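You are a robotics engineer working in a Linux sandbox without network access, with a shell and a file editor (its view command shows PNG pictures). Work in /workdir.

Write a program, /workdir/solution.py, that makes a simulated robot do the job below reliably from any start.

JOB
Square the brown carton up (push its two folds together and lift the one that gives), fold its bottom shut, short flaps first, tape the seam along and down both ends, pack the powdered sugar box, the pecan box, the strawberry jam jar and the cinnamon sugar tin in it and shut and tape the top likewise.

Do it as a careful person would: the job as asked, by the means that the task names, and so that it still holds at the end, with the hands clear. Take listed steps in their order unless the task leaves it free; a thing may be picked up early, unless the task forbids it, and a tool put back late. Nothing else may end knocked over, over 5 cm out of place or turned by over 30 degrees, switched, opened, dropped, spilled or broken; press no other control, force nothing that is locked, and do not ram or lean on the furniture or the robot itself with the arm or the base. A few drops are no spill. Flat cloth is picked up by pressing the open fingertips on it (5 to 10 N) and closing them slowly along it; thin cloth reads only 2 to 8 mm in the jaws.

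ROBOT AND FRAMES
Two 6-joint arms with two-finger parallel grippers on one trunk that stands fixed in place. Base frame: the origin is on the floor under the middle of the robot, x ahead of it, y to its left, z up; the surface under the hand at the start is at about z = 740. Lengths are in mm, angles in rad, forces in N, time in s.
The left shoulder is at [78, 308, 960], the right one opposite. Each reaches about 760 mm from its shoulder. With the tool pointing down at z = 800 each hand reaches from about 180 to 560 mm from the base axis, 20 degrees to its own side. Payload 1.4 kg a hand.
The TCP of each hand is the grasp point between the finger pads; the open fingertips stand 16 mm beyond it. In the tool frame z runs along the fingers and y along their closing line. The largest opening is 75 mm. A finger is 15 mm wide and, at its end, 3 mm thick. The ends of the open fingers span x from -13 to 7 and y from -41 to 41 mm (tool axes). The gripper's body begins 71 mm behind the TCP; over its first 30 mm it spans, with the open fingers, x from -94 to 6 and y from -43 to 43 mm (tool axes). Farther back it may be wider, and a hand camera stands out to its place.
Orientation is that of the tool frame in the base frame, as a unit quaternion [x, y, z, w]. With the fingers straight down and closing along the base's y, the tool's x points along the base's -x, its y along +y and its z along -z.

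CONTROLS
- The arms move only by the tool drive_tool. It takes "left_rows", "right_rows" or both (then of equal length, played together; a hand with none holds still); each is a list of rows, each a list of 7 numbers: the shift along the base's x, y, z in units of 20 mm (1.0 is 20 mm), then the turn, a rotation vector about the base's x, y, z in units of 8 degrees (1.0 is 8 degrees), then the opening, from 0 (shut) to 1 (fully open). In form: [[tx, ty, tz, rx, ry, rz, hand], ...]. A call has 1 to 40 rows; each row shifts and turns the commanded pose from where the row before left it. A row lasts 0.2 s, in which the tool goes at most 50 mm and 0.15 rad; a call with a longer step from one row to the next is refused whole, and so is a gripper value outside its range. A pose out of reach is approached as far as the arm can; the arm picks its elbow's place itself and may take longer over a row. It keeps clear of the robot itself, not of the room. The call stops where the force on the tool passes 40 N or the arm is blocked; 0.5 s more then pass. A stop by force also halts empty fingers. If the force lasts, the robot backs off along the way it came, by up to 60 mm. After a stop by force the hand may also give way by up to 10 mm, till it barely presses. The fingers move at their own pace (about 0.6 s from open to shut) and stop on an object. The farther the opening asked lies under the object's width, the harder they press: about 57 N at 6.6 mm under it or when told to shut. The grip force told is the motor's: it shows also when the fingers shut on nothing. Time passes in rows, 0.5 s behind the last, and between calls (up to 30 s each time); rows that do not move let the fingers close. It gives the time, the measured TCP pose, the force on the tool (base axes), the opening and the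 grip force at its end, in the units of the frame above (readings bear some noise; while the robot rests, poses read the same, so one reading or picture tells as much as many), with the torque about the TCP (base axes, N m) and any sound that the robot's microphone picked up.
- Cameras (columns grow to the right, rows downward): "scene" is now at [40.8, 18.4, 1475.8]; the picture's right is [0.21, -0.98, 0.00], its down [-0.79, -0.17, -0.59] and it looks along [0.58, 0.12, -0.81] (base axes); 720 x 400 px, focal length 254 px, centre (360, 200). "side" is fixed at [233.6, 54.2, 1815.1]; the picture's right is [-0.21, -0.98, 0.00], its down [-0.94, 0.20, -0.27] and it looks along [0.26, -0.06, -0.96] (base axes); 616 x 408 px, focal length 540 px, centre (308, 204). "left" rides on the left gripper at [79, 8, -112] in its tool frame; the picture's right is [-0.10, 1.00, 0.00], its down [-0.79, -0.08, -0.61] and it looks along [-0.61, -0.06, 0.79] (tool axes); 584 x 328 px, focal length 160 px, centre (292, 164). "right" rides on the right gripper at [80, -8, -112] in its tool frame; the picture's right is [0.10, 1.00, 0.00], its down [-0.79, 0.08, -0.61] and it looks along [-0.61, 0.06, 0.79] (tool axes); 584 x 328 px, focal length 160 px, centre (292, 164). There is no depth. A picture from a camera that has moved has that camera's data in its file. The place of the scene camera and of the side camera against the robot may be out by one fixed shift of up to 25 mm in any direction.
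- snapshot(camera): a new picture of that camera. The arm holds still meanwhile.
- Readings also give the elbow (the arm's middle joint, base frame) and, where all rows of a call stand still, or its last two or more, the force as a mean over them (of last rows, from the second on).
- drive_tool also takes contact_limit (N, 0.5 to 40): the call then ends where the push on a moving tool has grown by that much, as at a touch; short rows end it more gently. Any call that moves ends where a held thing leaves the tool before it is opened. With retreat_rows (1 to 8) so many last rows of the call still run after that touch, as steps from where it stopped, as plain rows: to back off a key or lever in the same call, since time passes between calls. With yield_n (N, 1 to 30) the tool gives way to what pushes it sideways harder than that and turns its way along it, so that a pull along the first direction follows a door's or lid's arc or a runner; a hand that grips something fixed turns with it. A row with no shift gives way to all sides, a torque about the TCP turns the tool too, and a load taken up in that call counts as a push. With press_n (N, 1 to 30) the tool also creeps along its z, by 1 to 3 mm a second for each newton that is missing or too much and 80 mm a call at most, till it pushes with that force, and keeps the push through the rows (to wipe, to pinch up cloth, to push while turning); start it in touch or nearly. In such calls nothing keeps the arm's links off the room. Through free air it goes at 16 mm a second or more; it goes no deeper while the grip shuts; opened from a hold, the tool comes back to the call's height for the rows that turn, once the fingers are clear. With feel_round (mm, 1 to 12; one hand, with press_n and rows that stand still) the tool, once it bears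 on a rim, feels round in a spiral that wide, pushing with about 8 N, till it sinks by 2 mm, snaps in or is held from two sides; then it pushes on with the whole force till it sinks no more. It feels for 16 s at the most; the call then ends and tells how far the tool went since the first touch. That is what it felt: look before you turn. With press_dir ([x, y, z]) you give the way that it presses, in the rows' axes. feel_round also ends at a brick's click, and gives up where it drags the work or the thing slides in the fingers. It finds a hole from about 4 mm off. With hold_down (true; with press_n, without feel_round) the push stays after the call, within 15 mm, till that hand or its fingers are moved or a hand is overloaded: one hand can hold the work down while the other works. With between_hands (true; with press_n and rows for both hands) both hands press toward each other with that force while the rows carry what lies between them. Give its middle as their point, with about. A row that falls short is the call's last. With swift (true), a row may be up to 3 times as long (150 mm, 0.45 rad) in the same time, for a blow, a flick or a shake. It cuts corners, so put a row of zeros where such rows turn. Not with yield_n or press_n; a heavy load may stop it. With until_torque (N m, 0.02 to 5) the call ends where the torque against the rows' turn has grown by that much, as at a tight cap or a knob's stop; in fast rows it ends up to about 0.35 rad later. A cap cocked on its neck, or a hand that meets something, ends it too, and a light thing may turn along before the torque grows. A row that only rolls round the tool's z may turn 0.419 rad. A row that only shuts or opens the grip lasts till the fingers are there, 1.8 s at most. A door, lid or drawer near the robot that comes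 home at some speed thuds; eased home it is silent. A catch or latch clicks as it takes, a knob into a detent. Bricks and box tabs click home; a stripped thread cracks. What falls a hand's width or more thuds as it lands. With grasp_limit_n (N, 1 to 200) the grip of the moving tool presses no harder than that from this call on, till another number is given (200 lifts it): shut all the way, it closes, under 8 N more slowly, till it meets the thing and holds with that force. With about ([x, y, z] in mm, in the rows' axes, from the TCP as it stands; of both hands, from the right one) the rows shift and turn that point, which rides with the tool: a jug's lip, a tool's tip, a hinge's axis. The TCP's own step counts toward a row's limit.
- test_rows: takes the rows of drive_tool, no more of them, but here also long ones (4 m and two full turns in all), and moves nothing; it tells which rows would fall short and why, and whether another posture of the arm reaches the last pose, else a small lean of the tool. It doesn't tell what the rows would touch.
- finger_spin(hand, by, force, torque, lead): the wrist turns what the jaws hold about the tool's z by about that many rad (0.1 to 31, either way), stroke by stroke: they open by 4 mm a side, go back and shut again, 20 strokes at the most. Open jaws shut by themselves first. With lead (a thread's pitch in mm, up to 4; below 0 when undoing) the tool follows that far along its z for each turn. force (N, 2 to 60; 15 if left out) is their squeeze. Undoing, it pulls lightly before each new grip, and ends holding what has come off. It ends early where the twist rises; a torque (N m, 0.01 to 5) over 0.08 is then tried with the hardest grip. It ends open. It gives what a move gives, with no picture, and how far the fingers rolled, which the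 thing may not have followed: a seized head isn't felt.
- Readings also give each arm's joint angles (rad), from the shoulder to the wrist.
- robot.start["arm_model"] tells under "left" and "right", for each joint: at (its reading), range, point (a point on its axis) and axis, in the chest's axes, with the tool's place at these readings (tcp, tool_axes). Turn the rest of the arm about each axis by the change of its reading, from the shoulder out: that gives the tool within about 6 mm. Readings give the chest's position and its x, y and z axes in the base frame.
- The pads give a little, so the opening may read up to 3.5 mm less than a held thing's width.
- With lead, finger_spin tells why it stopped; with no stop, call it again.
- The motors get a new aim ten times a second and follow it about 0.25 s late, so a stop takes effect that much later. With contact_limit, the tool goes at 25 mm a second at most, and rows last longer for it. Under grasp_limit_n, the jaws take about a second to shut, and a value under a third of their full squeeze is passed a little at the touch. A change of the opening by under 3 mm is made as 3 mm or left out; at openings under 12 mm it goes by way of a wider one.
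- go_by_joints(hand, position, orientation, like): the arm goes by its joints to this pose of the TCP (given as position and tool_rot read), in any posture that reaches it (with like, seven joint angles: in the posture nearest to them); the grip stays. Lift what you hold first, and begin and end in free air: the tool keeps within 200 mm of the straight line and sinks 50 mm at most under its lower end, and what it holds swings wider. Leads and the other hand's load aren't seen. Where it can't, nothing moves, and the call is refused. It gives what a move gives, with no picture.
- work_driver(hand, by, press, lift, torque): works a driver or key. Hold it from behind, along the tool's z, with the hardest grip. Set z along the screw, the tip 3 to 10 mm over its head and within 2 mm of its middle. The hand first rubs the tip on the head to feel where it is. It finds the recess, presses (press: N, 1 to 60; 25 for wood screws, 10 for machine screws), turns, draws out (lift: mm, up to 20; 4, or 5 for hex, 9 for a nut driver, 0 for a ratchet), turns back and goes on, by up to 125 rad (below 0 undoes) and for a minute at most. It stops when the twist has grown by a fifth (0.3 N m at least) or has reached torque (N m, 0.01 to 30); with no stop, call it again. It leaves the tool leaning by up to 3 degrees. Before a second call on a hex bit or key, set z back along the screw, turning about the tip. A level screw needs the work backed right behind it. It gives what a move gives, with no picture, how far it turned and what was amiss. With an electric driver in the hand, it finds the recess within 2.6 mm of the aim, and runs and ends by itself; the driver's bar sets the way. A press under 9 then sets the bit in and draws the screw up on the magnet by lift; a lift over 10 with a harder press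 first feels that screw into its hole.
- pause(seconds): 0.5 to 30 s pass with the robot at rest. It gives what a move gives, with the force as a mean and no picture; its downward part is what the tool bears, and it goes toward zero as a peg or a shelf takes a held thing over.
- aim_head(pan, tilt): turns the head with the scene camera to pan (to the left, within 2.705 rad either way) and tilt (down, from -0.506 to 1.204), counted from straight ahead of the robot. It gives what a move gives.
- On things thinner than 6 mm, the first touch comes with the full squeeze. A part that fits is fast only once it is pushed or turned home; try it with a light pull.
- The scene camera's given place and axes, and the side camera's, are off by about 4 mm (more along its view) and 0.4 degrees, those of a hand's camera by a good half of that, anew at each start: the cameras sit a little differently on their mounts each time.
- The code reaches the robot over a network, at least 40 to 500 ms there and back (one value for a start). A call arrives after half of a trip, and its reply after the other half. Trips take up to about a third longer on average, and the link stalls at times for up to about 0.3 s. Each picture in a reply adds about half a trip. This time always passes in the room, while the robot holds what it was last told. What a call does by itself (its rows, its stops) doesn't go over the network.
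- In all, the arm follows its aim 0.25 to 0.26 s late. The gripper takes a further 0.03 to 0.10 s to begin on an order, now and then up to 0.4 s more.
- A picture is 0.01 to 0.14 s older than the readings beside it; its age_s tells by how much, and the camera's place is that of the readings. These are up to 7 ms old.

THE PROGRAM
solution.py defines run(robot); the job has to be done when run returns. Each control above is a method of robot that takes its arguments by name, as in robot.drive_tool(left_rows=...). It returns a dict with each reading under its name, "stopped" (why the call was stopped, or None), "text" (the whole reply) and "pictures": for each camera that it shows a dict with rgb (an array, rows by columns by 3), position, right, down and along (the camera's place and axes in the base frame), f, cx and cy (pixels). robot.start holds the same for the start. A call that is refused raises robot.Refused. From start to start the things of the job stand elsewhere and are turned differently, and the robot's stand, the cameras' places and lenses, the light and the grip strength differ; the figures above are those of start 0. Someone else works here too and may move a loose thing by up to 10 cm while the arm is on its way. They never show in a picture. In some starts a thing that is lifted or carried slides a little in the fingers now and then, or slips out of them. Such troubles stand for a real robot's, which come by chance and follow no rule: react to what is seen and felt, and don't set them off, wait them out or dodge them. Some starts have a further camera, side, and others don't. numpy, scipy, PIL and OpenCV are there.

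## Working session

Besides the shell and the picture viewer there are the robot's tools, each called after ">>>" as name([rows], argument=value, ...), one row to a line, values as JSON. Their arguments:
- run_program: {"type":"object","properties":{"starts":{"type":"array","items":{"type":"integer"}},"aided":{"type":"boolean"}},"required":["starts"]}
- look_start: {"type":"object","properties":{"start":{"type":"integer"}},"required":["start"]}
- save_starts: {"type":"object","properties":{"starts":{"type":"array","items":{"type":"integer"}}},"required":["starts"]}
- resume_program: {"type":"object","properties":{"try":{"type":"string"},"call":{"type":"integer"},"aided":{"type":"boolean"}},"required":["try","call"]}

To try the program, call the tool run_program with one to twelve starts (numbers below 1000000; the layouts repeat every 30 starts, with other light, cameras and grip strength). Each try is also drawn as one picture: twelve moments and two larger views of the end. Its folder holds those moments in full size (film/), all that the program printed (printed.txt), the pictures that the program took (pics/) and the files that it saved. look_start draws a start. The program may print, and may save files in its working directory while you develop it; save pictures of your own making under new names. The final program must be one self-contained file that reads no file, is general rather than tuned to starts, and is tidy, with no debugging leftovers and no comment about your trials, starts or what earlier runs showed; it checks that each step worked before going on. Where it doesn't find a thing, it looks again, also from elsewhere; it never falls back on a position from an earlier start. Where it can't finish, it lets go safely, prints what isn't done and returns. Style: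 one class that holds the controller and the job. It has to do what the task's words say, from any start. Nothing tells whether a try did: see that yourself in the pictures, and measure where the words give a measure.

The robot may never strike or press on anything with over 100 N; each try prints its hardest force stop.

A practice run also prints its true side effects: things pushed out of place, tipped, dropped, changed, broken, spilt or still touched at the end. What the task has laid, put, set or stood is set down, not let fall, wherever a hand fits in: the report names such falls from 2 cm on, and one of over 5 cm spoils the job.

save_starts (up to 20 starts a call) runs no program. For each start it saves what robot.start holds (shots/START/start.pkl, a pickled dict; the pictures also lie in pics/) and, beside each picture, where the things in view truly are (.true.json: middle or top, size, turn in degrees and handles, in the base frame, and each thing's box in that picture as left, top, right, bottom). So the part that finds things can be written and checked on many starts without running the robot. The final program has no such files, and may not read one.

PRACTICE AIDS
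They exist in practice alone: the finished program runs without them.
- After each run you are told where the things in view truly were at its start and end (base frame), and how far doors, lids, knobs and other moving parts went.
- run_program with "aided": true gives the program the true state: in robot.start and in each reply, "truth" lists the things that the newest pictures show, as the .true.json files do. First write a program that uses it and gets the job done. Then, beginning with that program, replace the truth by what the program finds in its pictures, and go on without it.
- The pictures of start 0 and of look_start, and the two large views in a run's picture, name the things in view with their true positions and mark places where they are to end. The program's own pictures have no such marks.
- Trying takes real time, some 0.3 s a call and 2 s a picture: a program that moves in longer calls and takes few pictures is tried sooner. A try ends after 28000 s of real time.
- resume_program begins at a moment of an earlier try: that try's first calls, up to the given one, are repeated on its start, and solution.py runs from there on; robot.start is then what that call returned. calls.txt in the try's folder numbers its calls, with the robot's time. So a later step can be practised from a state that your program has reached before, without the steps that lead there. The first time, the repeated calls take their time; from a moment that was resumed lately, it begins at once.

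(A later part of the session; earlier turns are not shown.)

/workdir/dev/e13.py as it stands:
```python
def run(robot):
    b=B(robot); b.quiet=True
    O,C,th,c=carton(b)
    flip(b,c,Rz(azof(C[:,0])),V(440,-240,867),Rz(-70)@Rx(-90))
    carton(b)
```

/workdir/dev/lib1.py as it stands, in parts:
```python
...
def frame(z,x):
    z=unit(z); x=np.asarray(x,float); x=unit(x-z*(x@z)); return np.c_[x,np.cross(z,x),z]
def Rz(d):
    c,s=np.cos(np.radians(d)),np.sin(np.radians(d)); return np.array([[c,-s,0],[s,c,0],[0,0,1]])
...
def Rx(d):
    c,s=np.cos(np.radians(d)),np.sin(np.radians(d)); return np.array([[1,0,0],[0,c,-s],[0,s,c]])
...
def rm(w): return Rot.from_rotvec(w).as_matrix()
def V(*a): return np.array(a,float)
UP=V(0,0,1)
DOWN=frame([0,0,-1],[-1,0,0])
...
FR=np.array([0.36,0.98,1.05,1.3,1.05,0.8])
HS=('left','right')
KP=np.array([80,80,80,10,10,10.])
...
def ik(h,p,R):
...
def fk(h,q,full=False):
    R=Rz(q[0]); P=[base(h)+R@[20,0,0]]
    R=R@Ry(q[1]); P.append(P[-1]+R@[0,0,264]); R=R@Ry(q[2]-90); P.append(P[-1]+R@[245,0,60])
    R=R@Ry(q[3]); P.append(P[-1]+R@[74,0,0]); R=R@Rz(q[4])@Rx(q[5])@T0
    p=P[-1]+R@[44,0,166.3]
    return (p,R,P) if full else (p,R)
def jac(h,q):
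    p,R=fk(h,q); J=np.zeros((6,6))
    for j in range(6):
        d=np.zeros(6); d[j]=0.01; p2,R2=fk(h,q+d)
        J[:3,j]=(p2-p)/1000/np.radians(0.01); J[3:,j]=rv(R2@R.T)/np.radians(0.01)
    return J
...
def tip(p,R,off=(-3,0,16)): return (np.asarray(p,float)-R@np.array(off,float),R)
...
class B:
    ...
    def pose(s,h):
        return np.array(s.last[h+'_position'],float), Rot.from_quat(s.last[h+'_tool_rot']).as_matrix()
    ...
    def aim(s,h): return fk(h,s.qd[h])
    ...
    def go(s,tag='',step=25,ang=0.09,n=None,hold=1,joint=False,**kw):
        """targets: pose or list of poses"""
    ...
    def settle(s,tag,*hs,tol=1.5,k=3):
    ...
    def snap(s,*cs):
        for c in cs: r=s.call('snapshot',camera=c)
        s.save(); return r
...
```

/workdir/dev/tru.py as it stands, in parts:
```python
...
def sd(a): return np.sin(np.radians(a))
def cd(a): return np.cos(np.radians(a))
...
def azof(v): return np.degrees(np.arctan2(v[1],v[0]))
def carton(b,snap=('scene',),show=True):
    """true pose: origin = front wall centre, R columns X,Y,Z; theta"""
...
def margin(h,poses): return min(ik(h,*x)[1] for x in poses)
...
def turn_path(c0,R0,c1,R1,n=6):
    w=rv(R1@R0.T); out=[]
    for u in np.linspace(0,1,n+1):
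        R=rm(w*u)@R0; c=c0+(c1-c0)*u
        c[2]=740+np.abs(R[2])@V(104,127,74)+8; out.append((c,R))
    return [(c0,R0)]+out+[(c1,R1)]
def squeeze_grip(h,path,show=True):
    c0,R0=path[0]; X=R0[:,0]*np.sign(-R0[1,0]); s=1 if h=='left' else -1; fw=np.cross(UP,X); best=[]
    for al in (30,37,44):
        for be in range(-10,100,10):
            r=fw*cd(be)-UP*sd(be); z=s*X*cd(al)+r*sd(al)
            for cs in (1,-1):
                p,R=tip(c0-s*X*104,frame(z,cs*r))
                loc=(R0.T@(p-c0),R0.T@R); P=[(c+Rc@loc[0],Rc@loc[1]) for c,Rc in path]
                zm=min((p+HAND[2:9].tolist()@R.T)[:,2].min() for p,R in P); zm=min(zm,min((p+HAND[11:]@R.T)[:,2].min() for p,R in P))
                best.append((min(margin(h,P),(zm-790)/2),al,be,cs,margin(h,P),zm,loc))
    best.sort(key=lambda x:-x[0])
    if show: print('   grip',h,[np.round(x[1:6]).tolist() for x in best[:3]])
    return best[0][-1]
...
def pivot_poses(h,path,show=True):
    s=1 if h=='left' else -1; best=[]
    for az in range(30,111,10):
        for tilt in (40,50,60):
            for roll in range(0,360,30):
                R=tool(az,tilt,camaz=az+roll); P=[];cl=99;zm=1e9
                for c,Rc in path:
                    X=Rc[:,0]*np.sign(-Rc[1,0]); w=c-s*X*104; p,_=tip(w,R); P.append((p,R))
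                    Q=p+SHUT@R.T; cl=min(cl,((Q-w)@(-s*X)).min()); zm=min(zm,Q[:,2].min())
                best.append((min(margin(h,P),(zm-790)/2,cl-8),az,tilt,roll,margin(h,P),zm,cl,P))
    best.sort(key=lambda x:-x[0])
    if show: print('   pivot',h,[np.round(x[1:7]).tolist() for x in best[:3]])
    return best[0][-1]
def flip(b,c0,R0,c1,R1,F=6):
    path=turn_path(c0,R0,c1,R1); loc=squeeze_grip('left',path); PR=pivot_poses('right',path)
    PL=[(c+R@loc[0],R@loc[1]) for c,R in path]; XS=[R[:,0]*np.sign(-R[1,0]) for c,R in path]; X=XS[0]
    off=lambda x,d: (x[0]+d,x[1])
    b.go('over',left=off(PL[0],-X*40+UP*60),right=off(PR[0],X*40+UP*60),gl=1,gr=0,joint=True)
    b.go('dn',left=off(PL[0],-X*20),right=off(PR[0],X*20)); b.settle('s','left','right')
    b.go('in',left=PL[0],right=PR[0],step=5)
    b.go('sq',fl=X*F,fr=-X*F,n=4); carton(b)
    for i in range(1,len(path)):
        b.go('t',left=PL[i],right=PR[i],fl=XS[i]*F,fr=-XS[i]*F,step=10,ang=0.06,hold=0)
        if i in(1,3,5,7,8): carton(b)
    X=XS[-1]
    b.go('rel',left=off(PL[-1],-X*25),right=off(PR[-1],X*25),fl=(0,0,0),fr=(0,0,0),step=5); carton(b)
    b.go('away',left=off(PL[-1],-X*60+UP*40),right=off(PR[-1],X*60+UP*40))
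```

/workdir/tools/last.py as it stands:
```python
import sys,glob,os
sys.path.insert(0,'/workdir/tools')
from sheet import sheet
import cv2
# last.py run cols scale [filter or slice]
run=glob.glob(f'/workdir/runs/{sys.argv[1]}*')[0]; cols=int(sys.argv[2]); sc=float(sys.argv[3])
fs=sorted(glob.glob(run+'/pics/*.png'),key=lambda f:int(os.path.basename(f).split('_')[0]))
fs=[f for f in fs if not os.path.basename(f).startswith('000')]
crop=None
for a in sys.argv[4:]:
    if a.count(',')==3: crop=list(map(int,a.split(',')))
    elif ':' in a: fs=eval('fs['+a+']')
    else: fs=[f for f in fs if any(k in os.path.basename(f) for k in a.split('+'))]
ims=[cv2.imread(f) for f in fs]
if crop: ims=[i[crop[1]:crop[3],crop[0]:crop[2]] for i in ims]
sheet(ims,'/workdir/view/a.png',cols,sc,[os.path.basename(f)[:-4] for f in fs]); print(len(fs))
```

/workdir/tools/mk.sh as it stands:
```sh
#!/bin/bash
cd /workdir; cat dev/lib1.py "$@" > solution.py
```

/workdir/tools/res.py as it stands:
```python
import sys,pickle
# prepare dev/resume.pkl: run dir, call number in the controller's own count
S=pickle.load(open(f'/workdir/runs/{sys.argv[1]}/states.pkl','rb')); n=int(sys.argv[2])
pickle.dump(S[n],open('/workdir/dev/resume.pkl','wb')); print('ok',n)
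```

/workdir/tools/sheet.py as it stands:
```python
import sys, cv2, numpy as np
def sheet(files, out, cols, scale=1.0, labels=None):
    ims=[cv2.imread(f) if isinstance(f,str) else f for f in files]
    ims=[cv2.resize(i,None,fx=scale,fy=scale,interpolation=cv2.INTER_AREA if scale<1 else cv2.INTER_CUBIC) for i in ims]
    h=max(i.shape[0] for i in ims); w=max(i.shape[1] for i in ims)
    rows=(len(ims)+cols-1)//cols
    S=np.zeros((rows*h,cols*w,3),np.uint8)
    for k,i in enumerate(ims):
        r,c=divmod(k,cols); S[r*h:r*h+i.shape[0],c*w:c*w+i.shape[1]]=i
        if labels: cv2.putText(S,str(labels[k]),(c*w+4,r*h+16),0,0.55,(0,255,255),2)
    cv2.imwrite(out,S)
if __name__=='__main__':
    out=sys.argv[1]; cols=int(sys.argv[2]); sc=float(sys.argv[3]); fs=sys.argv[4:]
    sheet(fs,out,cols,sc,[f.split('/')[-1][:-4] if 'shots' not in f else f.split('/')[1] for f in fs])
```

View /workdir/view/a.png

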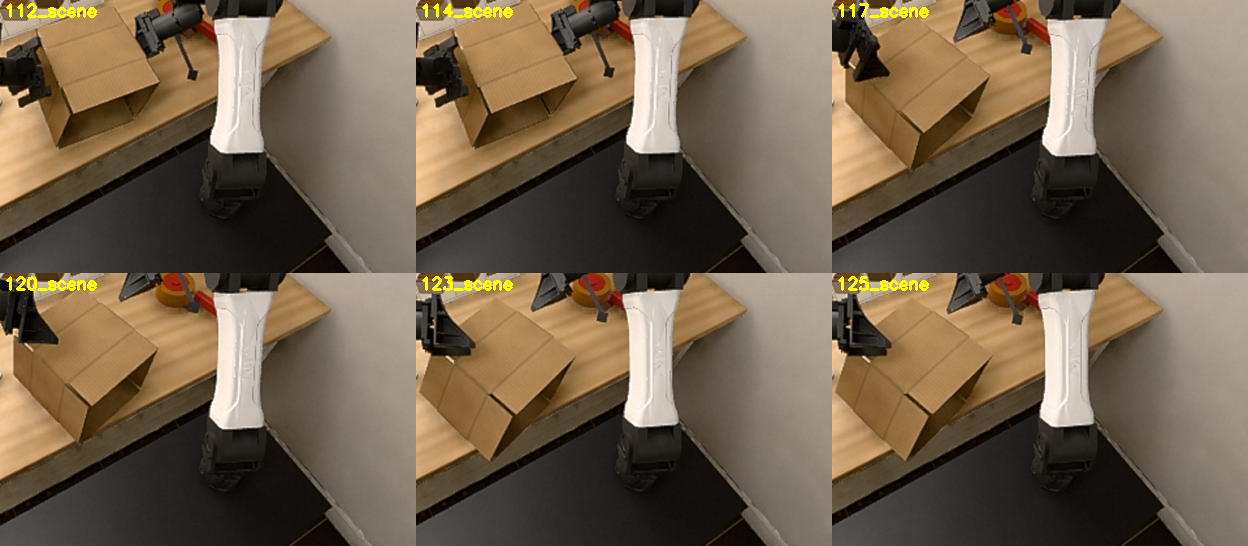

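```bash
cd /workdir; python3 - <<'E'
s=open('dev/tru.py').read()
s=s.replace("for al in (30,37,44):","for al in (20,25,30,37,44):").replace("            for cs in (1,-1):\n","            for cs in ((1,-1) if al<=30 else (-1,)):\n")
s=s.replace("tip(c0-s*X*104,frame(z,cs*r))","tip(c0-s*X*104,frame(z,cs*r),(-12,0,16) if cs==1 else (6,0,16))").replace("best[:3]","best[:5]")
open('dev/tru.py','w').write(s)
E
cat > /tmp/t.py <<'E'
exec(open('dev/lib1.py').read()+open('dev/tru.py').read())
for c,az,a1 in (((451,-233),-101,-70),((440,-240),-90,-90),((420,-240),-70,-70),((430,-240),-55,-55)):
    R0=Rz(az); R1=Rz(a1)@Rx(-90); print(c,az,R1[:,1])
    path=turn_path(V(*c,814),R0,V(*c,867),R1)
    squeeze_grip('left',path)
E
python3 /tmp/t.py; tools/mk.sh dev/tru.py dev/e13.py; python3 tools/res.py 033_start0 75
```

```text
(451, -233) -101 [ 0.  0. -1.]
   grip left [[30.0, 10.0, 1.0, 11.0, 792.0], [25.0, 10.0, 1.0, 12.0, 791.0], [30.0, 20.0, 1.0, 21.0, 790.0], [20.0, 10.0, 1.0, 13.0, 788.0], [30.0, 30.0, 1.0, 32.0, 786.0]]
(440, -240) -90 [ 0.  0. -1.]
   grip left [[30.0, 10.0, 1.0, 5.0, 792.0], [25.0, 10.0, 1.0, 4.0, 791.0], [30.0, 20.0, 1.0, 14.0, 790.0], [20.0, 10.0, 1.0, 4.0, 788.0], [30.0, 30.0, 1.0, 24.0, 786.0]]
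(420, -240) -70 [ 0.  0. -1.]
   grip left [[30.0, 10.0, 1.0, 4.0, 792.0], [25.0, 10.0, 1.0, 0.0, 791.0], [30.0, 20.0, 1.0, 12.0, 790.0], [30.0, 30.0, 1.0, 21.0, 786.0], [20.0, 10.0, 1.0, -2.0, 788.0]]
(430, -240) -55 [ 0.  0. -1.]
   grip left [[30.0, 10.0, 1.0, 14.0, 792.0], [25.0, 10.0, 1.0, 9.0, 791.0], [30.0, 20.0, 1.0, 24.0, 790.0], [20.0, 10.0, 1.0, 5.0, 788.0], [30.0, 30.0, 1.0, 32.0, 786.0]]
ok 75
```

>>> resume_program(try="runs/033_start0", call=75, aided=true)

```text
start 0: the program ran to its end; ended at 205 s after 26 calls; force stops 0; side effects: none; picture: runs/035_start0/film.png
truly, at the start (base frame, mm): brown carton middle [454.0, -240.0, 742.0], turned -102.0 degrees; powdered sugar box middle [575.0, 171.0, 762.0], turned -152.0 degrees; brown carton inside top [405.0, -230.0, 813.0], turned -102.0 degrees; pecan box middle [491.0, 125.0, 760.0], turned -152.0 degrees; strawberry jam jar middle [622.0, 85.0, 766.0], turned -152.0 degrees; cinnamon sugar tin middle [538.0, 39.0, 764.0], turned -152.0 degrees; brown carton front bottom flap middle [364.0, -221.0, 742.0], turned to 0.0 degrees (shut 90.0, open 0.0); brown carton left bottom flap middle [374.0, -193.0, 748.0], turned to 0.0 degrees (shut 90.0, open 0.0); brown carton back bottom flap middle [335.0, -358.0, 751.0], turned to 0.0 degrees (shut 90.0, open 0.0); brown carton left wall middle [460.0, -211.0, 748.0], turned to 2.0 degrees (shut 90.0, open 0.0); brown carton back wall middle [424.0, -377.0, 751.0], turned to 178.0 degrees (shut 90.0, open 0.0); brown carton left top flap middle [545.0, -229.0, 748.0], turned to 0.0 degrees (shut 90.0, open 0.0); brown carton front top flap middle [543.0, -260.0, 742.0], turned to 0.0 degrees (shut 90.0, open 0.0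); yellow napkin middle [486.0, 499.0, 764.0], its own corners [[453.0, 529.0, 741.0], [474.0, 381.0, 745.0], [515.0, 525.0, 799.0], [494.0, 623.0, 729.0]], 22% lying open; brown carton back top flap middle [514.0, -396.0, 751.0], turned to 0.0 degrees (shut 90.0, open 0.0); red tape gun middle [509.0, -581.0, 769.0], turned 13.0 degrees
truly, at the end (base frame, mm): brown carton middle [417.0, -262.0, 742.0], turned -83.0 degrees; powdered sugar box middle [575.0, 171.0, 762.0], turned -152.0 degrees; brown carton inside top [368.0, -268.0, 813.0], turned -83.0 degrees; pecan box middle [491.0, 125.0, 760.0], turned -152.0 degrees; strawberry jam jar middle [622.0, 85.0, 766.0], turned -152.0 degrees; cinnamon sugar tin middle [538.0, 39.0, 764.0], turned -152.0 degrees; brown carton right top flap middle [518.0, -377.0, 809.0], turned to 0.3 degrees (shut 90.0, open 0.0); brown carton back top flap middle [513.0, -300.0, 877.0], turned to 0.1 degrees (shut 90.0, open 0.0); brown carton right wall middle [432.0, -387.0, 809.0], turned to 69.6 degrees (shut 90.0, open 0.0); brown carton back wall middle [423.0, -310.0, 877.0], turned to 110.4 degrees (shut 90.0, open 0.0); brown carton left wall middle [408.0, -185.0, 810.0], turned to 69.6 degrees (shut 90.0, open 0.0); brown carton left bottom flap middle [322.0, -195.0, 810.0], turned to 0.0 degrees (shut 90.0, open 0.0); brown carton left top flap middle [495.0, -175.0, 810.0], turned to -0.0 degrees (shut 90.0, open 0.0); brown carton right bottom flap middle [345.0, -397.0, 809.0], turned to -0.0 degrees (shut 90.0, open 0.0); red tape gun middle [509.0, -581.0, 769.0], turned 13.0 degrees; brown carton back bottom flap middle [332.0, -321.0, 877.0], turned to 0.2 degrees (shut 90.0, open 0.0)
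truly, parts that move: brown carton front bottom flap turns from 90 (shut) to 0 (open) degrees: 0 at the start, 0 to 1.3 on the way, 1.2 at the end; brown carton left bottom flap turns from 90 (shut) to 0 (open) degrees: 0 at the start, 0 to 0 on the way, 0 at the end; brown carton back bottom flap turns from 90 (shut) to 0 (open) degrees: 0 at the start, 0 to 0.2 on the way, 0.2 at the end; brown carton left wall turns from 90 (shut) to 0 (open) degrees: 2 at the start, 2 to 100.1 on the way, 69.6 at the end; brown carton back wall turns from 90 (shut) to 0 (open) degrees: 178 at the start, 79.9 to 178 on the way, 110.4 at the end; brown carton left top flap turns from 90 (shut) to 0 (open) degrees: 0 at the start, 0 to 0 on the way, -0 at the end; brown carton front top flap turns from 90 (shut) to 0 (open) degrees: 0 at the start, 0 to 1.1 on the way, 1.1 at the end; brown carton back top flap turns from 90 (shut) to 0 (open) degrees: 0 at the start, 0 to 0.1 on the way, 0.1 at the end
   ~#76 th 89 c [ 451.4 -232.8  813.6] Xaz -101 up [ -0.   0. 100.]  res1 
   grip left [[30.0, 10.0, 1.0, 11.0, 791.0], [25.0, 10.0, 1.0, 12.0, 790.0], [30.0, 20.0, 1.0, 21.0, 789.0], [20.0, 10.0, 1.0, 13.0, 787.0], [30.0, 30.0, 1.0, 32.0, 786.0]]
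   pivot right [[70.0, 60.0, 120.0, 14.0, 806.0, 15.0], [70.0, 60.0, 90.0, 14.0, 803.0, 15.0], [80.0, 50.0, 0.0, 8.0, 802.0, 20.0], [70.0, 60.0, 150.0, 16.0, 797.0, 11.0], [80.0, 50.0, 60.0, 2.0, 794.0, 10.0]]
   ~#84 th 88 c [ 452.1 -227.1  813.6] Xaz -101 up [ -0.  -0. 100.]  res1 
   ~#86 th 88 c [ 449.6 -225.9  813.6] Xaz -101 up [ -0.  -0. 100.]  res1 
   ~#89 th 96 c [ 433.9 -229.9  866.9] Xaz -96 up [ -3. -47.  88.]  res1 
   ~#92 th 89 c [ 404.4 -255.5  813.6] Xaz -90 up [ -0.  -0. 100.]  res1 
   ~#95 th 90 c [ 404.7 -254.   813.8] Xaz -90 up [ -0.  -1. 100.]  res1 
   ~#97 th 91 c [ 404.5 -252.6  813.6] Xaz -90 up [ -0.  -0. 100.]  res1 
   ~#99 th 73 c [ 413.5 -275.5  814.9] Xaz -89 up [ -0.  -8. 100.]  res0 
   !! unreachable away right [ 488.7 -406.9  913.7] [-30.3  62.9  39.4  94.9  58.4 -50. ] -6.913961937008054
   ~#101 th 70 c [ 419.9 -286.1  809.5] Xaz -83 up [  0.   0. 100.]  res0
```

```bash
cd /workdir; python3 tools/last.py 035 3 1.3 2:8 280,130,600,340; python3 - <<'E'
import pickle,numpy as np
exec(open('/workdir/dev/lib1.py').read())
S=pickle.load(open('/workdir/runs/035_start0/states.pkl','rb'))
for n in (82,83,85,87,88,90,91):
    s=S[n]; print(n,[(fk(h,s['qd'][h])[0],s['cmd'][h][0]-fk(h,s['qd'][h])[0]) for h in HS], s['qd']['right'])
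E
```

```text
6
82 [(array([ 477.6, -111.7,  813.2]), array([-4.6, -3.3,  3.3])), (array([ 423.8, -347.7,  820.3]), array([0.9, 6.8, 3.5]))] [-27.7  46.5  92.9  53.6  59.1 -45.1]
83 [(array([ 477.5, -111.7,  813.3]), array([-28.4, -26.7,  12.1])), (array([ 423.8, -347.7,  820.3]), array([-0.6, 25.1, 12. ]))] [-27.7  46.5  92.9  53.6  59.1 -45.1]
85 [(array([ 477.6, -111.7,  821.6]), array([-32.4, -23. ,  18.4])), (array([ 423.8, -347.7,  828.7]), array([ 1.6, 24.1, 19.6]))] [-27.7  45.5  92.6  55.   59.1 -45.1]
87 [(array([ 465.8, -111.5,  849.5]), array([-31.1, -20.3,  24.2])), (array([ 430.1, -350. ,  871.1]), array([ 0.6, 24.1, 19.4]))] [-27.5  41.9  87.9  63.   59.2 -44.8]
88 [(array([ 452.1, -112.2,  871.2]), array([-28. , -17.8,  28.9])), (array([ 437.8, -351.5,  902.1]), array([-1.7, 24.8, 18.8]))] [-27.2  40.6  82.5  69.2  59.2 -44.3]
90 [(array([ 437.5, -113.8,  885.1]), array([-17. , -22.6,  47.2])), (array([ 446.2, -352.3,  919.4]), array([-4.8, 26. ,  7. ]))] [-26.8  41.   77.8  72.9  59.3 -43.4]
91 [(array([ 422.9, -116.3,  890.1]), array([-15.7, -22.7,  49.4])), (array([ 454.5, -352.3,  921.7]), array([-6.8, 26.6,  6.9]))] [-26.3  42.3  74.8  73.6  59.4 -42.5]
```

View /workdir/view/a.png

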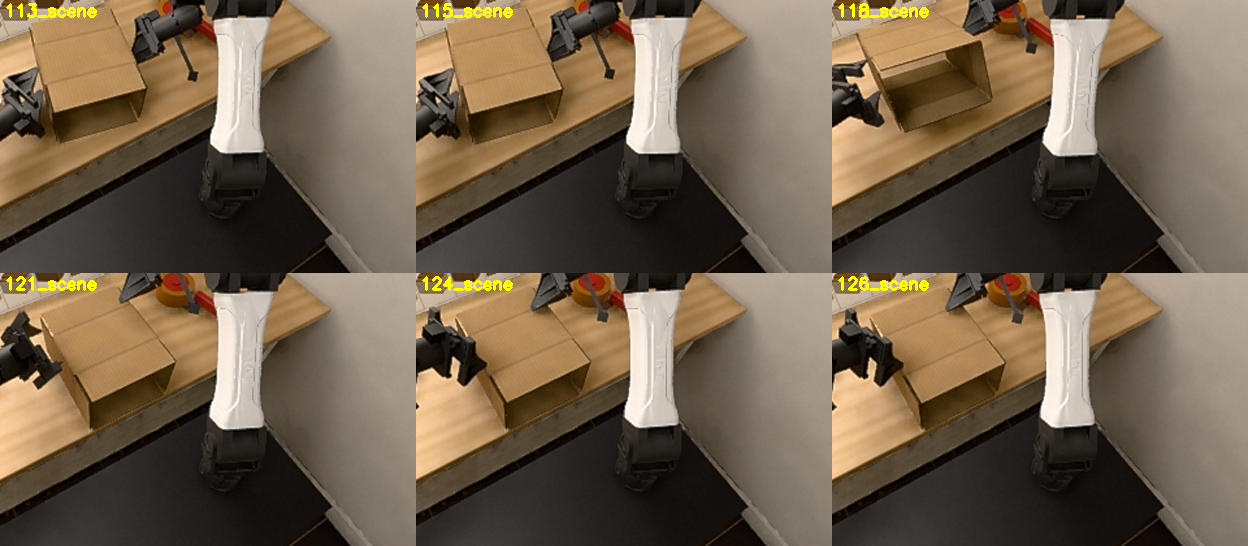

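```bash
cd /workdir; python3 - <<'E'
s=open('dev/tru.py').read()
i=s.index("def flip(")
s=s[:i]+'''def force(b,h):
    """contact force on the world from joint deflection"""
    q=b.q(h); qc=ik(h,*b.cmd[h])[0]; tau=KP*np.radians(qc-q-b.load[h]-b.fr[h])
    J=jac(h,q)[:3]; W=1/(KP*np.radians(FR))
    return np.linalg.lstsq((J*W).T,tau*W,rcond=None)[0]
def flip(b,c0,R0,c1,R1,F=10):
    path=turn_path(c0,R0,c1,R1); loc=squeeze_grip('left',path,False); PR=pivot_poses('right',path,False)
    PL=[(c+R@loc[0],R@loc[1]) for c,R in path]; XS=[R[:,0]*np.sign(-R[1,0]) for c,R in path]; X=XS[0]
    off=lambda x,d: (x[0]+d,x[1])
    def rep(): print('      e',[b.pose(h)[0]-b.aim(h)[0] for h in HS],'F',[force(b,h) for h in HS]); carton(b)
    b.go('over',left=off(PL[0],-X*40+UP*60),right=off(PR[0],X*40+UP*60),gl=1,gr=0,joint=True)
    b.go('dn',left=off(PL[0],-X*20),right=off(PR[0],X*20)); b.settle('s','left','right')
    b.go('in',left=PL[0],right=PR[0],step=5); rep()
    b.go('sq',fl=X*F/2,fr=-X*F/2,n=4); rep()
    b.go('sq',fl=X*F,fr=-X*F,n=4); rep()
    for i in range(1,len(path)):
        b.go('t',left=PL[i],right=PR[i],fl=XS[i]*F,fr=-XS[i]*F,step=10,ang=0.06,hold=0)
        rep()
    X=XS[-1]
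    b.go('rel',left=off(PL[-1],-X*25),right=off(PR[-1],X*25),fl=(0,0,0),fr=(0,0,0),step=5); carton(b)
    b.go('away',left=off(PL[-1],-X*50+UP*40),right=off(PR[-1],X*30+UP*20+V(-40,0,0)))
'''
s=s.replace("(zm-790)/2,cl-8","(zm-790)/2,cl-8").replace("best.append((min(margin(h,P),(zm-790)/2),al","best.append((min(margin(h,P),(zm-750)/2),al")
open('dev/tru.py','w').write(s)
E
tools/mk.sh dev/tru.py dev/e13.py; python3 tools/res.py 033_start0 75
```

```text
ok 75
```

>>> resume_program(try="runs/033_start0", call=75, aided=true)

```text
start 0: the program ran to its end; ended at 207 s after 32 calls; force stops 0; side effects: brunch carton is still touched; picture: runs/036_start0/film.png
truly, at the start (base frame, mm): brown carton middle [454.0, -240.0, 742.0], turned -102.0 degrees; powdered sugar box middle [575.0, 171.0, 762.0], turned -152.0 degrees; brown carton inside top [405.0, -230.0, 813.0], turned -102.0 degrees; pecan box middle [491.0, 125.0, 760.0], turned -152.0 degrees; strawberry jam jar middle [622.0, 85.0, 766.0], turned -152.0 degrees; cinnamon sugar tin middle [538.0, 39.0, 764.0], turned -152.0 degrees; brown carton front bottom flap middle [364.0, -221.0, 742.0], turned to 0.0 degrees (shut 90.0, open 0.0); brown carton left bottom flap middle [374.0, -193.0, 748.0], turned to 0.0 degrees (shut 90.0, open 0.0); brown carton back bottom flap middle [335.0, -358.0, 751.0], turned to 0.0 degrees (shut 90.0, open 0.0); brown carton left wall middle [460.0, -211.0, 748.0], turned to 2.0 degrees (shut 90.0, open 0.0); brown carton back wall middle [424.0, -377.0, 751.0], turned to 178.0 degrees (shut 90.0, open 0.0); brown carton left top flap middle [545.0, -229.0, 748.0], turned to 0.0 degrees (shut 90.0, open 0.0); brown carton front top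 flap middle [543.0, -260.0, 742.0], turned to 0.0 degrees (shut 90.0, open 0.0); yellow napkin middle [486.0, 499.0, 764.0], its own corners [[453.0, 529.0, 741.0], [474.0, 381.0, 745.0], [515.0, 525.0, 799.0], [494.0, 623.0, 729.0]], 22% lying open; brown carton back top flap middle [514.0, -396.0, 751.0], turned to 0.0 degrees (shut 90.0, open 0.0); red tape gun middle [509.0, -581.0, 769.0], turned 13.0 degrees
truly, at the end (base frame, mm): brown carton middle [457.0, -290.0, 815.0], turned -73.0 degrees; powdered sugar box middle [575.0, 171.0, 762.0], turned -152.0 degrees; brown carton inside top [394.0, -255.0, 863.0], turned -73.0 degrees; pecan box middle [491.0, 125.0, 760.0], turned -152.0 degrees; strawberry jam jar middle [622.0, 85.0, 766.0], turned -152.0 degrees; cinnamon sugar tin middle [538.0, 39.0, 764.0], turned -152.0 degrees; brown carton right wall middle [462.0, -307.0, 940.0], turned to 88.5 degrees (shut 90.0, open 0.0); brown carton right bottom flap middle [379.0, -333.0, 939.0], turned to -0.0 degrees (shut 90.0, open 0.0); brown carton front bottom flap middle [370.0, -317.0, 815.0], turned to 0.4 degrees (shut 90.0, open 0.0); brown carton back wall middle [427.0, -192.0, 915.0], turned to 91.5 degrees (shut 90.0, open 0.0); brown carton right top flap middle [546.0, -281.0, 939.0], turned to 0.2 degrees (shut 90.0, open 0.0); brown carton back bottom flap middle [340.0, -219.0, 915.0], turned to 0.0 degrees (shut 90.0, open 0.0); brown carton left wall middle [422.0, -175.0, 790.0], turned to 88.5 degrees (shut 90.0, open 0.0); brown carton back top flap middle [514.0, -165.0, 915.0], turned to 0.0 degrees (shut 90.0, open 0.0); brown carton front top flap middle [544.0, -263.0, 815.0], turned to 1.3 degrees (shut 90.0, open 0.0);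 brown carton left bottom flap middle [338.0, -201.0, 790.0], turned to 0.0 degrees (shut 90.0, open 0.0)
truly, parts that move: brown carton front bottom flap turns from 90 (shut) to 0 (open) degrees: 0 at the start, 0 to 0.4 on the way, 0.4 at the end; brown carton left bottom flap turns from 90 (shut) to 0 (open) degrees: 0 at the start, 0 to 0 on the way, 0 at the end; brown carton back bottom flap turns from 90 (shut) to 0 (open) degrees: 0 at the start, 0 to 0 on the way, 0 at the end; brown carton left wall turns from 90 (shut) to 0 (open) degrees: 2 at the start, 2 to 88.8 on the way, 88.5 at the end; brown carton back wall turns from 90 (shut) to 0 (open) degrees: 178 at the start, 91.2 to 178 on the way, 91.5 at the end; brown carton left top flap turns from 90 (shut) to 0 (open) degrees: 0 at the start, 0 to 0 on the way, -0 at the end; brown carton front top flap turns from 90 (shut) to 0 (open) degrees: 0 at the start, 0 to 1.3 on the way, 1.3 at the end; brown carton back top flap turns from 90 (shut) to 0 (open) degrees: 0 at the start, 0 to 0 on the way, 0 at the end
   ~#76 th 89 c [ 451.4 -232.8  813.6] Xaz -101 up [ -0.   0. 100.]  res1 
      e [array([ 2.4, -3.1, 11.6]), array([-4.3, -0.1, -9. ])] F [array([ 0.7, -0.6, -0.5]), array([ 0.6,  0.7, -0.1])]
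   ~#83 th 89 c [ 451.5 -231.5  813.6] Xaz -101 up [ -0.  -0. 100.]  res1 
      e [array([-1.7, -7.1, 12.2]), array([-3.4,  4. , -7.9])] F [array([-1.6, -2.6,  0.2]), array([1. , 4.1, 0.4])]
   ~#85 th 87 c [ 451.6 -228.9  813.6] Xaz -101 up [ -0.  -0. 100.]  res1 
      e [array([-2.9, -9. , 13. ]), array([-3.6,  5.3, -7.6])] F [array([-3. , -6.6,  0.5]), array([1.9, 8.6, 0.5])]
   ~#87 th 87 c [ 451.4 -229.   813.6] Xaz -101 up [ -0.  -0. 100.]  res1 
      e [array([-3.9, -7.9,  5.9]), array([-3.5,  5.6, -7.1])] F [array([-3.2, -6.4,  0.3]), array([1.9, 8.2, 0.6])]
   ~#89 th 87 c [ 449.7 -227.7  814. ] Xaz -102 up [  0.  -0. 100.]  res1 
      e [array([-6.4, -7.9,  4.8]), array([-1.5,  4.4, -6.7])] F [array([ 0.3, -9.8, -0.7]), array([ 1.1,  8.8, -0.4])]
   ~#91 th 87 c [ 445.5 -230.   846.7] Xaz -96 up [  4. -26.  97.]  res1 
      e [array([-5.3, -6.5,  4.3]), array([-3.1,  5.6, -6.7])] F [array([-0.6, -7.8,  0.4]), array([ 0.3,  8.5, -0.5])]
   ~#93 th 87 c [ 438.9 -230.1  873.9] Xaz -92 up [  9. -49.  87.]  res1 
      e [array([-12. , -29.2,  36.6]), array([-10.5,  27.6,   2.5])] F [array([-2.7,  2.3,  1. ]), array([0.3, 1.5, 0.2])]
   ~#95 th 50 c [ 443.1 -234.6  927. ] Xaz -88 up [68. 10. 73.]  res1 
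      e [array([-10.6, -29.9,  34.8]), array([-12.1,  28.6,   8.6])] F [array([-0.9,  2.1,  1.2]), array([ 0.3,  1.7, -0.8])]
   ~#97 th 55 c [ 430.  -231.8  916.3] Xaz -47 up [ 79. -29.  55.]  res1 
      e [array([ -1.4, -27.9,  41.2]), array([-13.3,  30.1,  11.8])] F [array([-0.4,  1.7,  0.6]), array([-0.2,  1.3, -0.8])]
   ~#99 th 57 c [ 441.6 -233.1  916.9] Xaz -46 up [ 73. -33.  59.]  res0 
      e [array([ 10.9, -25.9,  50.1]), array([-20.1,  32.6,   9.8])] F [array([-0.4,  0.8, -0.3]), array([ 0.4,  1.2, -0.5])]
   ~#101 th 64 c [ 436.5 -226.6  886.5] Xaz -70 up [87.  0. 48.]  res0 
      e [array([ 11.8, -25. ,  54.3]), array([-18.4,  32.3,  11.8])] F [array([ 0.5, -1.2, -1.1]), array([ 0.3,  0.9, -0.5])]
   ~#103 th 66 c [ 437.  -227.7  884.7] Xaz -72 up [86. -0. 52.]  res1 
   ~#105 th 88 c [ 446.8 -248.6  864. ] Xaz -70 up [69. -0. 73.]  res1 
   ~#107 th 88 c [ 442.  -241.   864.8] Xaz -73 up [73. -0. 68.]  res1
```

```bash
cd /workdir
cat >> dev/tru.py <<'E'
def stand(b,c0,R0,c1,R1,gam=30):
    """lying box (centre c0, columns right, away, up); pinch upper near flap; near end goes up"""
    Rt=frame(V(cd(gam),sd(gam),0),V(-sd(gam),cd(gam),0)); pt=V(-35,-113,72)
    hand=lambda c,R,back=0:(c+R@(pt-Rt[:,2]*back),R@Rt)
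    path=turn_path(c0,R0,c1,R1); print('   margins',[round(ik('left',*hand(c,R))[1]) for c,R in path])
    p,R=hand(c0,R0,90)
    b.go('over',left=(p+UP*30,R),gl=0.8,joint=True); b.go('pre',left=hand(c0,R0,50)); b.settle('s','left')
    b.go('in',left=hand(c0,R0),step=8); b.snap('left'); b.go('grip',gl=0,n=4); print('   w',b.last['left_grip_width']); carton(b)
    for i,(c,R) in enumerate(path[1:]):
        b.go('t',left=hand(c+UP*(12 if i<7 else 0),R),step=12,ang=0.07,hold=0)
        if i in(0,3,6,7): carton(b)
    b.go('open',gl=0.6,n=4); carton(b)
    b.go('out',left=(hand(c1,R1)[0]+UP*60-R1[:,0]*50,None)); carton(b)
E
cat > dev/e13.py <<'E'
def run(robot):
    b=B(robot); b.quiet=True
    O,C,th,c=carton(b)
    b.go('park',right=(V(330,-480,950),DOWN),joint=True)
    stand(b,c,Rz(azof(C[:,0])),V(440,-240,867),Rz(-90)@Rx(-90))
E
tools/mk.sh dev/tru.py dev/e13.py; python3 tools/res.py 033_start0 75
```

```text
ok 75
```

>>> resume_program(try="runs/033_start0", call=75, aided=true)

```text
start 0: the program ran to its end; ended at 205 s after 24 calls; force stops 0; side effects: none; picture: runs/037_start0/film.png
truly, at the start (base frame, mm): brown carton middle [454.0, -240.0, 742.0], turned -102.0 degrees; powdered sugar box middle [575.0, 171.0, 762.0], turned -152.0 degrees; brown carton inside top [405.0, -230.0, 813.0], turned -102.0 degrees; pecan box middle [491.0, 125.0, 760.0], turned -152.0 degrees; strawberry jam jar middle [622.0, 85.0, 766.0], turned -152.0 degrees; cinnamon sugar tin middle [538.0, 39.0, 764.0], turned -152.0 degrees; brown carton front bottom flap middle [364.0, -221.0, 742.0], turned to 0.0 degrees (shut 90.0, open 0.0); brown carton left bottom flap middle [374.0, -193.0, 748.0], turned to 0.0 degrees (shut 90.0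, open 0.0); brown carton back bottom flap middle [335.0, -358.0, 751.0], turned to 0.0 degrees (shut 90.0, open 0.0); brown carton left wall middle [460.0, -211.0, 748.0], turned to 2.0 degrees (shut 90.0, open 0.0); brown carton back wall middle [424.0, -377.0, 751.0], turned to 178.0 degrees (shut 90.0, open 0.0); brown carton left top flap middle [545.0, -229.0, 748.0], turned to 0.0 degrees (shut 90.0, open 0.0); brown carton front top flap middle [543.0, -260.0, 742.0], turned to 0.0 degrees (shut 90.0, open 0.0); yellow napkin middle [486.0, 499.0, 764.0], its own corners [[453.0, 529.0, 741.0], [474.0, 381.0, 745.0], [515.0, 525.0, 799.0], [494.0, 623.0, 729.0]], 22% lying open; brown carton back top flap middle [514.0, -396.0, 751.0], turned to 0.0 degrees (shut 90.0, open 0.0); red tape gun middle [509.0, -581.0, 769.0], turned 13.0 degrees
truly, at the end (base frame, mm): brown carton middle [467.0, -267.0, 742.0], turned -99.0 degrees; powdered sugar box middle [575.0, 171.0, 762.0], turned -152.0 degrees; pecan box middle [491.0, 125.0, 760.0], turned -152.0 degrees; strawberry jam jar middle [622.0, 85.0, 766.0], turned -152.0 degrees; cinnamon sugar tin middle [538.0, 39.0, 764.0], turned -152.0 degrees; brown carton left wall middle [481.0, -181.0, 813.0], turned to 78.0 degrees (shut 90.0, open 0.0); brown carton right bottom flap middle [362.0, -368.0, 812.0], turned to -0.0 degrees (shut 90.0, open 0.0); brown carton back wall middle [462.0, -296.0, 882.0], turned to 102.0 degrees (shut 90.0, open 0.0); brown carton left bottom flap middle [395.0, -167.0, 813.0], turned to 0.3 degrees (shut 90.0, open 0.0); brown carton left top flap middle [567.0, -195.0, 813.0], turned to -0.0 degrees (shut 90.0, open 0.0); brown carton right wall middle [448.0, -382.0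, 812.0], turned to 78.0 degrees (shut 90.0, open 0.0); brown carton back bottom flap middle [372.0, -281.0, 883.0], turned to -0.8 degrees (shut 90.0, open 0.0); brown carton back top flap middle [552.0, -310.0, 882.0], turned to 0.0 degrees (shut 90.0, open 0.0); brown carton right top flap middle [534.0, -396.0, 812.0], turned to 0.2 degrees (shut 90.0, open 0.0); brown carton front bottom flap middle [377.0, -252.0, 742.0], turned to 0.9 degrees (shut 90.0, open 0.0); red tape gun middle [509.0, -581.0, 769.0], turned 13.0 degrees
truly, parts that move: brown carton front bottom flap turns from 90 (shut) to 0 (open) degrees: 0 at the start, 0 to 1 on the way, 0.9 at the end; brown carton left bottom flap turns from 90 (shut) to 0 (open) degrees: 0 at the start, 0 to 0.3 on the way, 0.3 at the end; brown carton back bottom flap turns from 90 (shut) to 0 (open) degrees: 0 at the start, -0.8 to 0.1 on the way, -0.8 at the end; brown carton left wall turns from 90 (shut) to 0 (open) degrees: 2 at the start, 2 to 88.8 on the way, 78 at the end; brown carton back wall turns from 90 (shut) to 0 (open) degrees: 178 at the start, 91.2 to 178 on the way, 102 at the end; brown carton left top flap turns from 90 (shut) to 0 (open) degrees: 0 at the start, 0 to 0 on the way, -0 at the end; brown carton front top flap turns from 90 (shut) to 0 (open) degrees: 0 at the start, 0 to 0 on the way, 0 at the end; brown carton back top flap turns from 90 (shut) to 0 (open) degrees: 0 at the start, 0 to 0 on the way, 0 at the end
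   ~#76 th 89 c [ 451.4 -232.8  813.6] Xaz -101 up [ -0.   0. 100.]  res1 
   margins [4, 5, 31, 52, 62, 42, 4, -48, -45]
   !! unreachable over left [318.1 -91.5 915.6] [-56.8  39.  146.4 -95.4 -14.3  90. ] -7.375206047375315
   !! unreachable pre left [ 331.1 -129.4  885.6] [-58.5  48.7 135.1 -93.9 -12.7  90. ] -5.859566622043673
   w 0.0
   ~#83 th 79 c [ 455.2 -247.9  812.5] Xaz -106 up [ -0.   0. 100.]  res1 
   ~#85 th 79 c [ 466.6 -276.5  822.9] Xaz -100 up [  0. -10. 100.]  res1 
   ~#89 th 78 c [ 464.5 -281.2  812.2] Xaz -99 up [ -0.   0. 100.]  res1 
   !! unreachable t left [ 483.3 -202.2 1031. ] [-43.6  64.   13.8  46.5 -34.4  38. ] -11.285649168295379
   !! unreachable t left [ 512. -205. 1000.] [-40.3  67.9  13.8  50.2 -41.4  30.5] -52.152148996321955
   ~#93 th 78 c [ 464.5 -281.2  812.2] Xaz -99 up [ -0.   0. 100.]  res1 
   !! unreachable t left [ 512. -205.  980.] [-40.3  69.8  13.8  48.2 -41.4  30.5] -44.92308148026149
   ~#95 th 78 c [ 464.5 -281.2  812.2] Xaz -99 up [ -0.   0. 100.]  res1 
   !! unreachable open left [ 487.  -183.8  967.9] [-40.3  68.9  15.5  47.3 -41.4  30.5] -8.252029032118847
   ~#97 th 78 c [ 464.5 -281.2  812.2] Xaz -99 up [ -0.   0. 100.]  res1 
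   !! unreachable out left [ 512. -155. 1040.] [-36.4  62.6  13.8  57.8 -44.2  34.2] -43.66524078480546
   ~#99 th 78 c [ 464.5 -281.2  812.2] Xaz -99 up [ -0.   0. 100.]  res1
```

```bash
cd /workdir; cat > /tmp/t.py <<'E'
exec(open('dev/lib1.py').read()+open('dev/tru.py').read())
def hand(c,R,gam,back=0,px=-35,dip=0):
    Rt=Rx(0)@frame(V(cd(gam),sd(gam),0),V(-sd(gam),cd(gam),0)); Rt=rm(np.radians(dip)*np.cross(Rt[:,2],-UP))@Rt
    return (c+R@(V(px,-113,72)-Rt[:,2]*back),R@Rt)
print('start: rows az, cols positions; (margin at pinch, at 50 back)')
for az in (-120,-105,-90,-75,-60):
    for dip in (0,10):
        print(az,dip,[tuple(round(ik('left',*hand(V(*c,814),Rz(az),30,bk,dip=dip))[1]) for bk in(0,50)) for c in ((420,-180),(420,-240),(420,-290),(460,-180),(460,-240),(460,-290),(520,-240),(520,-290))])
print('end')
for az in (-90,-75,-60,-45):
  for gam in (20,30):
    print(az,gam,[round(ik('left',*hand(V(*c,867+15),Rz(az)@Rx(-90),gam))[1]) for c in ((400,-180),(400,-240),(400,-270),(440,-180),(440,-240),(440,-270))])
E
python3 /tmp/t.py
```

```text
start: rows az, cols positions; (margin at pinch, at 50 back)
-120 0 [(-8, -14), (1, -6), (9, 1), (-2, -7), (6, 0), (13, 6), (14, 9), (21, 14)]
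-120 10 [(17, 15), (20, 18), (21, 20), (16, 13), (19, 17), (20, 19), (17, 14), (18, 17)]
-105 0 [(-9, -20), (1, -8), (10, 0), (-4, -14), (5, -4), (13, 4), (12, 3), (19, 10)]
-105 10 [(11, 5), (19, 13), (26, 20), (15, 10), (23, 17), (25, 24), (23, 23), (24, 24)]
-90 0 [(-4, -14), (7, -2), (16, 7), (0, -10), (10, 0), (19, 9), (15, 5), (24, 14)]
-90 10 [(15, 9), (24, 18), (30, 26), (18, 11), (27, 20), (30, 28), (28, 24), (28, 28)]
-75 0 [(6, -1), (18, 10), (28, 19), (9, 0), (19, 11), (28, 21), (24, 15), (28, 24)]
-75 10 [(26, 21), (34, 31), (35, 36), (27, 22), (33, 31), (34, 34), (32, 32), (32, 33)]
-60 0 [(19, 14), (28, 25), (28, 28), (21, 15), (28, 26), (23, 28), (28, 28), (8, 28)]
-60 10 [(39, 34), (38, 34), (28, 33), (38, 39), (39, 38), (24, 37), (37, 38), (9, 37)]
end
-90 20 [39, 23, 4, 24, -18, -36]
-90 30 [23, -21, -39, -20, -50, -67]
-75 20 [54, 50, 40, 52, 35, 23]
-75 30 [50, 31, 17, 35, 7, -22]
-60 20 [67, 63, 55, 67, 53, 44]
-60 30 [64, 49, 38, 53, 36, 23]
-45 20 [60, 70, 62, 68, 62, 53]
-45 30 [72, 56, 47, 63, 47, 36]
```

```bash
cd /workdir; python3 - <<'E'
s=open('dev/tru.py').read()
s=s.replace("hand=lambda c,R,back=0:(c+R@(pt-Rt[:,2]*back),R@Rt)","def hand(c,R,back=0,dip=0):\n        Q=rm(np.radians(dip)*np.cross(Rt[:,2],-UP))@Rt; return c+R@(pt-Q[:,2]*back),R@Q")
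s=s.replace("hand(c0,R0,90)","hand(c0,R0,70,12)").replace("hand(c0,R0,50)","hand(c0,R0,50,10)").replace("left=hand(c0,R0),step=8","left=hand(c0,R0,0,5),step=8")
open('dev/tru.py','w').write(s)
E
sed -i 's/Rz(-90)@Rx(-90)/Rz(-60)@Rx(-90)/' dev/e13.py
tools/mk.sh dev/tru.py dev/e13.py; python3 tools/res.py 033_start0 75
```

```text
ok 75
```

>>> resume_program(try="runs/033_start0", call=75, aided=true)

```text
start 0: the program ran to its end; ended at 209 s after 27 calls; force stops 0; side effects: none; picture: runs/038_start0/film.png
truly, at the start (base frame, mm): brown carton middle [454.0, -240.0, 742.0], turned -102.0 degrees; powdered sugar box middle [575.0, 171.0, 762.0], turned -152.0 degrees; brown carton inside top [405.0, -230.0, 813.0], turned -102.0 degrees; pecan box middle [491.0, 125.0, 760.0], turned -152.0 degrees; strawberry jam jar middle [622.0, 85.0, 766.0], turned -152.0 degrees; cinnamon sugar tin middle [538.0, 39.0, 764.0], turned -152.0 degrees; brown carton front bottom flap middle [364.0, -221.0, 742.0], turned to 0.0 degrees (shut 90.0, open 0.0); brown carton left bottom flap middle [374.0, -193.0, 748.0], turned to 0.0 degrees (shut 90.0, open 0.0); brown carton back bottom flap middle [335.0, -358.0, 751.0], turned to 0.0 degrees (shut 90.0, open 0.0); brown carton left wall middle [460.0, -211.0, 748.0], turned to 2.0 degrees (shut 90.0, open 0.0); brown carton back wall middle [424.0, -377.0, 751.0], turned to 178.0 degrees (shut 90.0, open 0.0); brown carton left top flap middle [545.0, -229.0, 748.0], turned to 0.0 degrees (shut 90.0, open 0.0); brown carton front top flap middle [543.0, -260.0, 742.0], turned to 0.0 degrees (shut 90.0, open 0.0); yellow napkin middle [486.0, 499.0, 764.0], its own corners [[453.0,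 529.0, 741.0], [474.0, 381.0, 745.0], [515.0, 525.0, 799.0], [494.0, 623.0, 729.0]], 22% lying open; brown carton back top flap middle [514.0, -396.0, 751.0], turned to 0.0 degrees (shut 90.0, open 0.0); red tape gun middle [509.0, -581.0, 769.0], turned 13.0 degrees
truly, at the end (base frame, mm): brown carton middle [373.0, -249.0, 866.0], turned -62.0 degrees; powdered sugar box middle [575.0, 171.0, 762.0], turned -152.0 degrees; brown carton inside top [437.0, -215.0, 916.0], turned -62.0 degrees; pecan box middle [491.0, 125.0, 760.0], turned -152.0 degrees; strawberry jam jar middle [622.0, 85.0, 766.0], turned -152.0 degrees; cinnamon sugar tin middle [538.0, 39.0, 764.0], turned -152.0 degrees; brown carton left bottom flap middle [393.0, -134.0, 954.0], turned to 0.0 degrees (shut 90.0, open 0.0); brown carton back bottom flap middle [508.0, -199.0, 958.0], turned to 0.7 degrees (shut 90.0, open 0.0); brown carton front bottom flap middle [374.0, -249.0, 958.0], turned to 0.4 degrees (shut 90.0, open 0.0); brown carton left wall middle [393.0, -134.0, 866.0], turned to 82.4 degrees (shut 90.0, open 0.0); brown carton back wall middle [508.0, -198.0, 866.0], turned to 97.6 degrees (shut 90.0, open 0.0); brown carton right bottom flap middle [488.0, -314.0, 954.0], turned to -0.0 degrees (shut 90.0, open 0.0); brown carton right wall middle [488.0, -314.0, 866.0], turned to 82.4 degrees (shut 90.0, open 0.0); brown carton left top flap middle [393.0, -134.0, 779.0], turned to -0.0 degrees (shut 90.0, open 0.0); brown carton back top flap middle [508.0, -198.0, 775.0], turned to 0.0 degrees (shut 90.0, open 0.0); brown carton right top flap middle [488.0, -314.0, 779.0], turned to 0.2 degrees (shut 90.0, open 0.0)
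truly, parts that move: brown carton front bottom flap turns from 90 (shut) to 0 (open) degrees: 0 at the start, 0 to 0.4 on the way, 0.4 at the end; brown carton left bottom flap turns from 90 (shut) to 0 (open) degrees: 0 at the start, 0 to 0 on the way, 0 at the end; brown carton back bottom flap turns from 90 (shut) to 0 (open) degrees: 0 at the start, -1.4 to 1.1 on the way, 0.7 at the end; brown carton left wall turns from 90 (shut) to 0 (open) degrees: 2 at the start, 2 to 89.5 on the way, 82.4 at the end; brown carton back wall turns from 90 (shut) to 0 (open) degrees: 178 at the start, 90.5 to 178 on the way, 97.6 at the end; brown carton left top flap turns from 90 (shut) to 0 (open) degrees: 0 at the start, 0 to 0 on the way, -0 at the end; brown carton front top flap turns from 90 (shut) to 0 (open) degrees: 0 at the start, 0 to 1 on the way, 1 at the end; brown carton back top flap turns from 90 (shut) to 0 (open) degrees: 0 at the start, 0 to 0 on the way, 0 at the end
   ~#76 th 89 c [ 451.4 -232.8  813.6] Xaz -101 up [ -0.   0. 100.]  res1 
   margins [4, 5, 26, 47, 67, 61, 48, 37, 39]
   w 2.6
   ~#86 th 90 c [ 452.  -232.5  821.5] Xaz -101 up [ -8.   0. 100.]  res1 
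   ~#88 th 90 c [ 451.2 -233.2  823.5] Xaz -101 up [ -6.  -0. 100.]  res1 
   ~#92 th 88 c [ 440.1 -223.7  887. ] Xaz -81 up [  4. -70.  72.]  res1 
   ~#96 th 88 c [ 438.2 -223.8  878.5] Xaz -62 up [ -7. -99.   8.]  res1 
   ~#98 th 82 c [ 440.4 -225.2  873.3] Xaz -62 up [  -4. -100.    5.]  res1 
   ~#100 th 82 c [ 440.5 -223.7  866.3] Xaz -62 up [  -0. -100.    0.]  res0 
   ~#102 th 82 c [ 440.5 -223.8  866.3] Xaz -62 up [   0. -100.    0.]  res1
```

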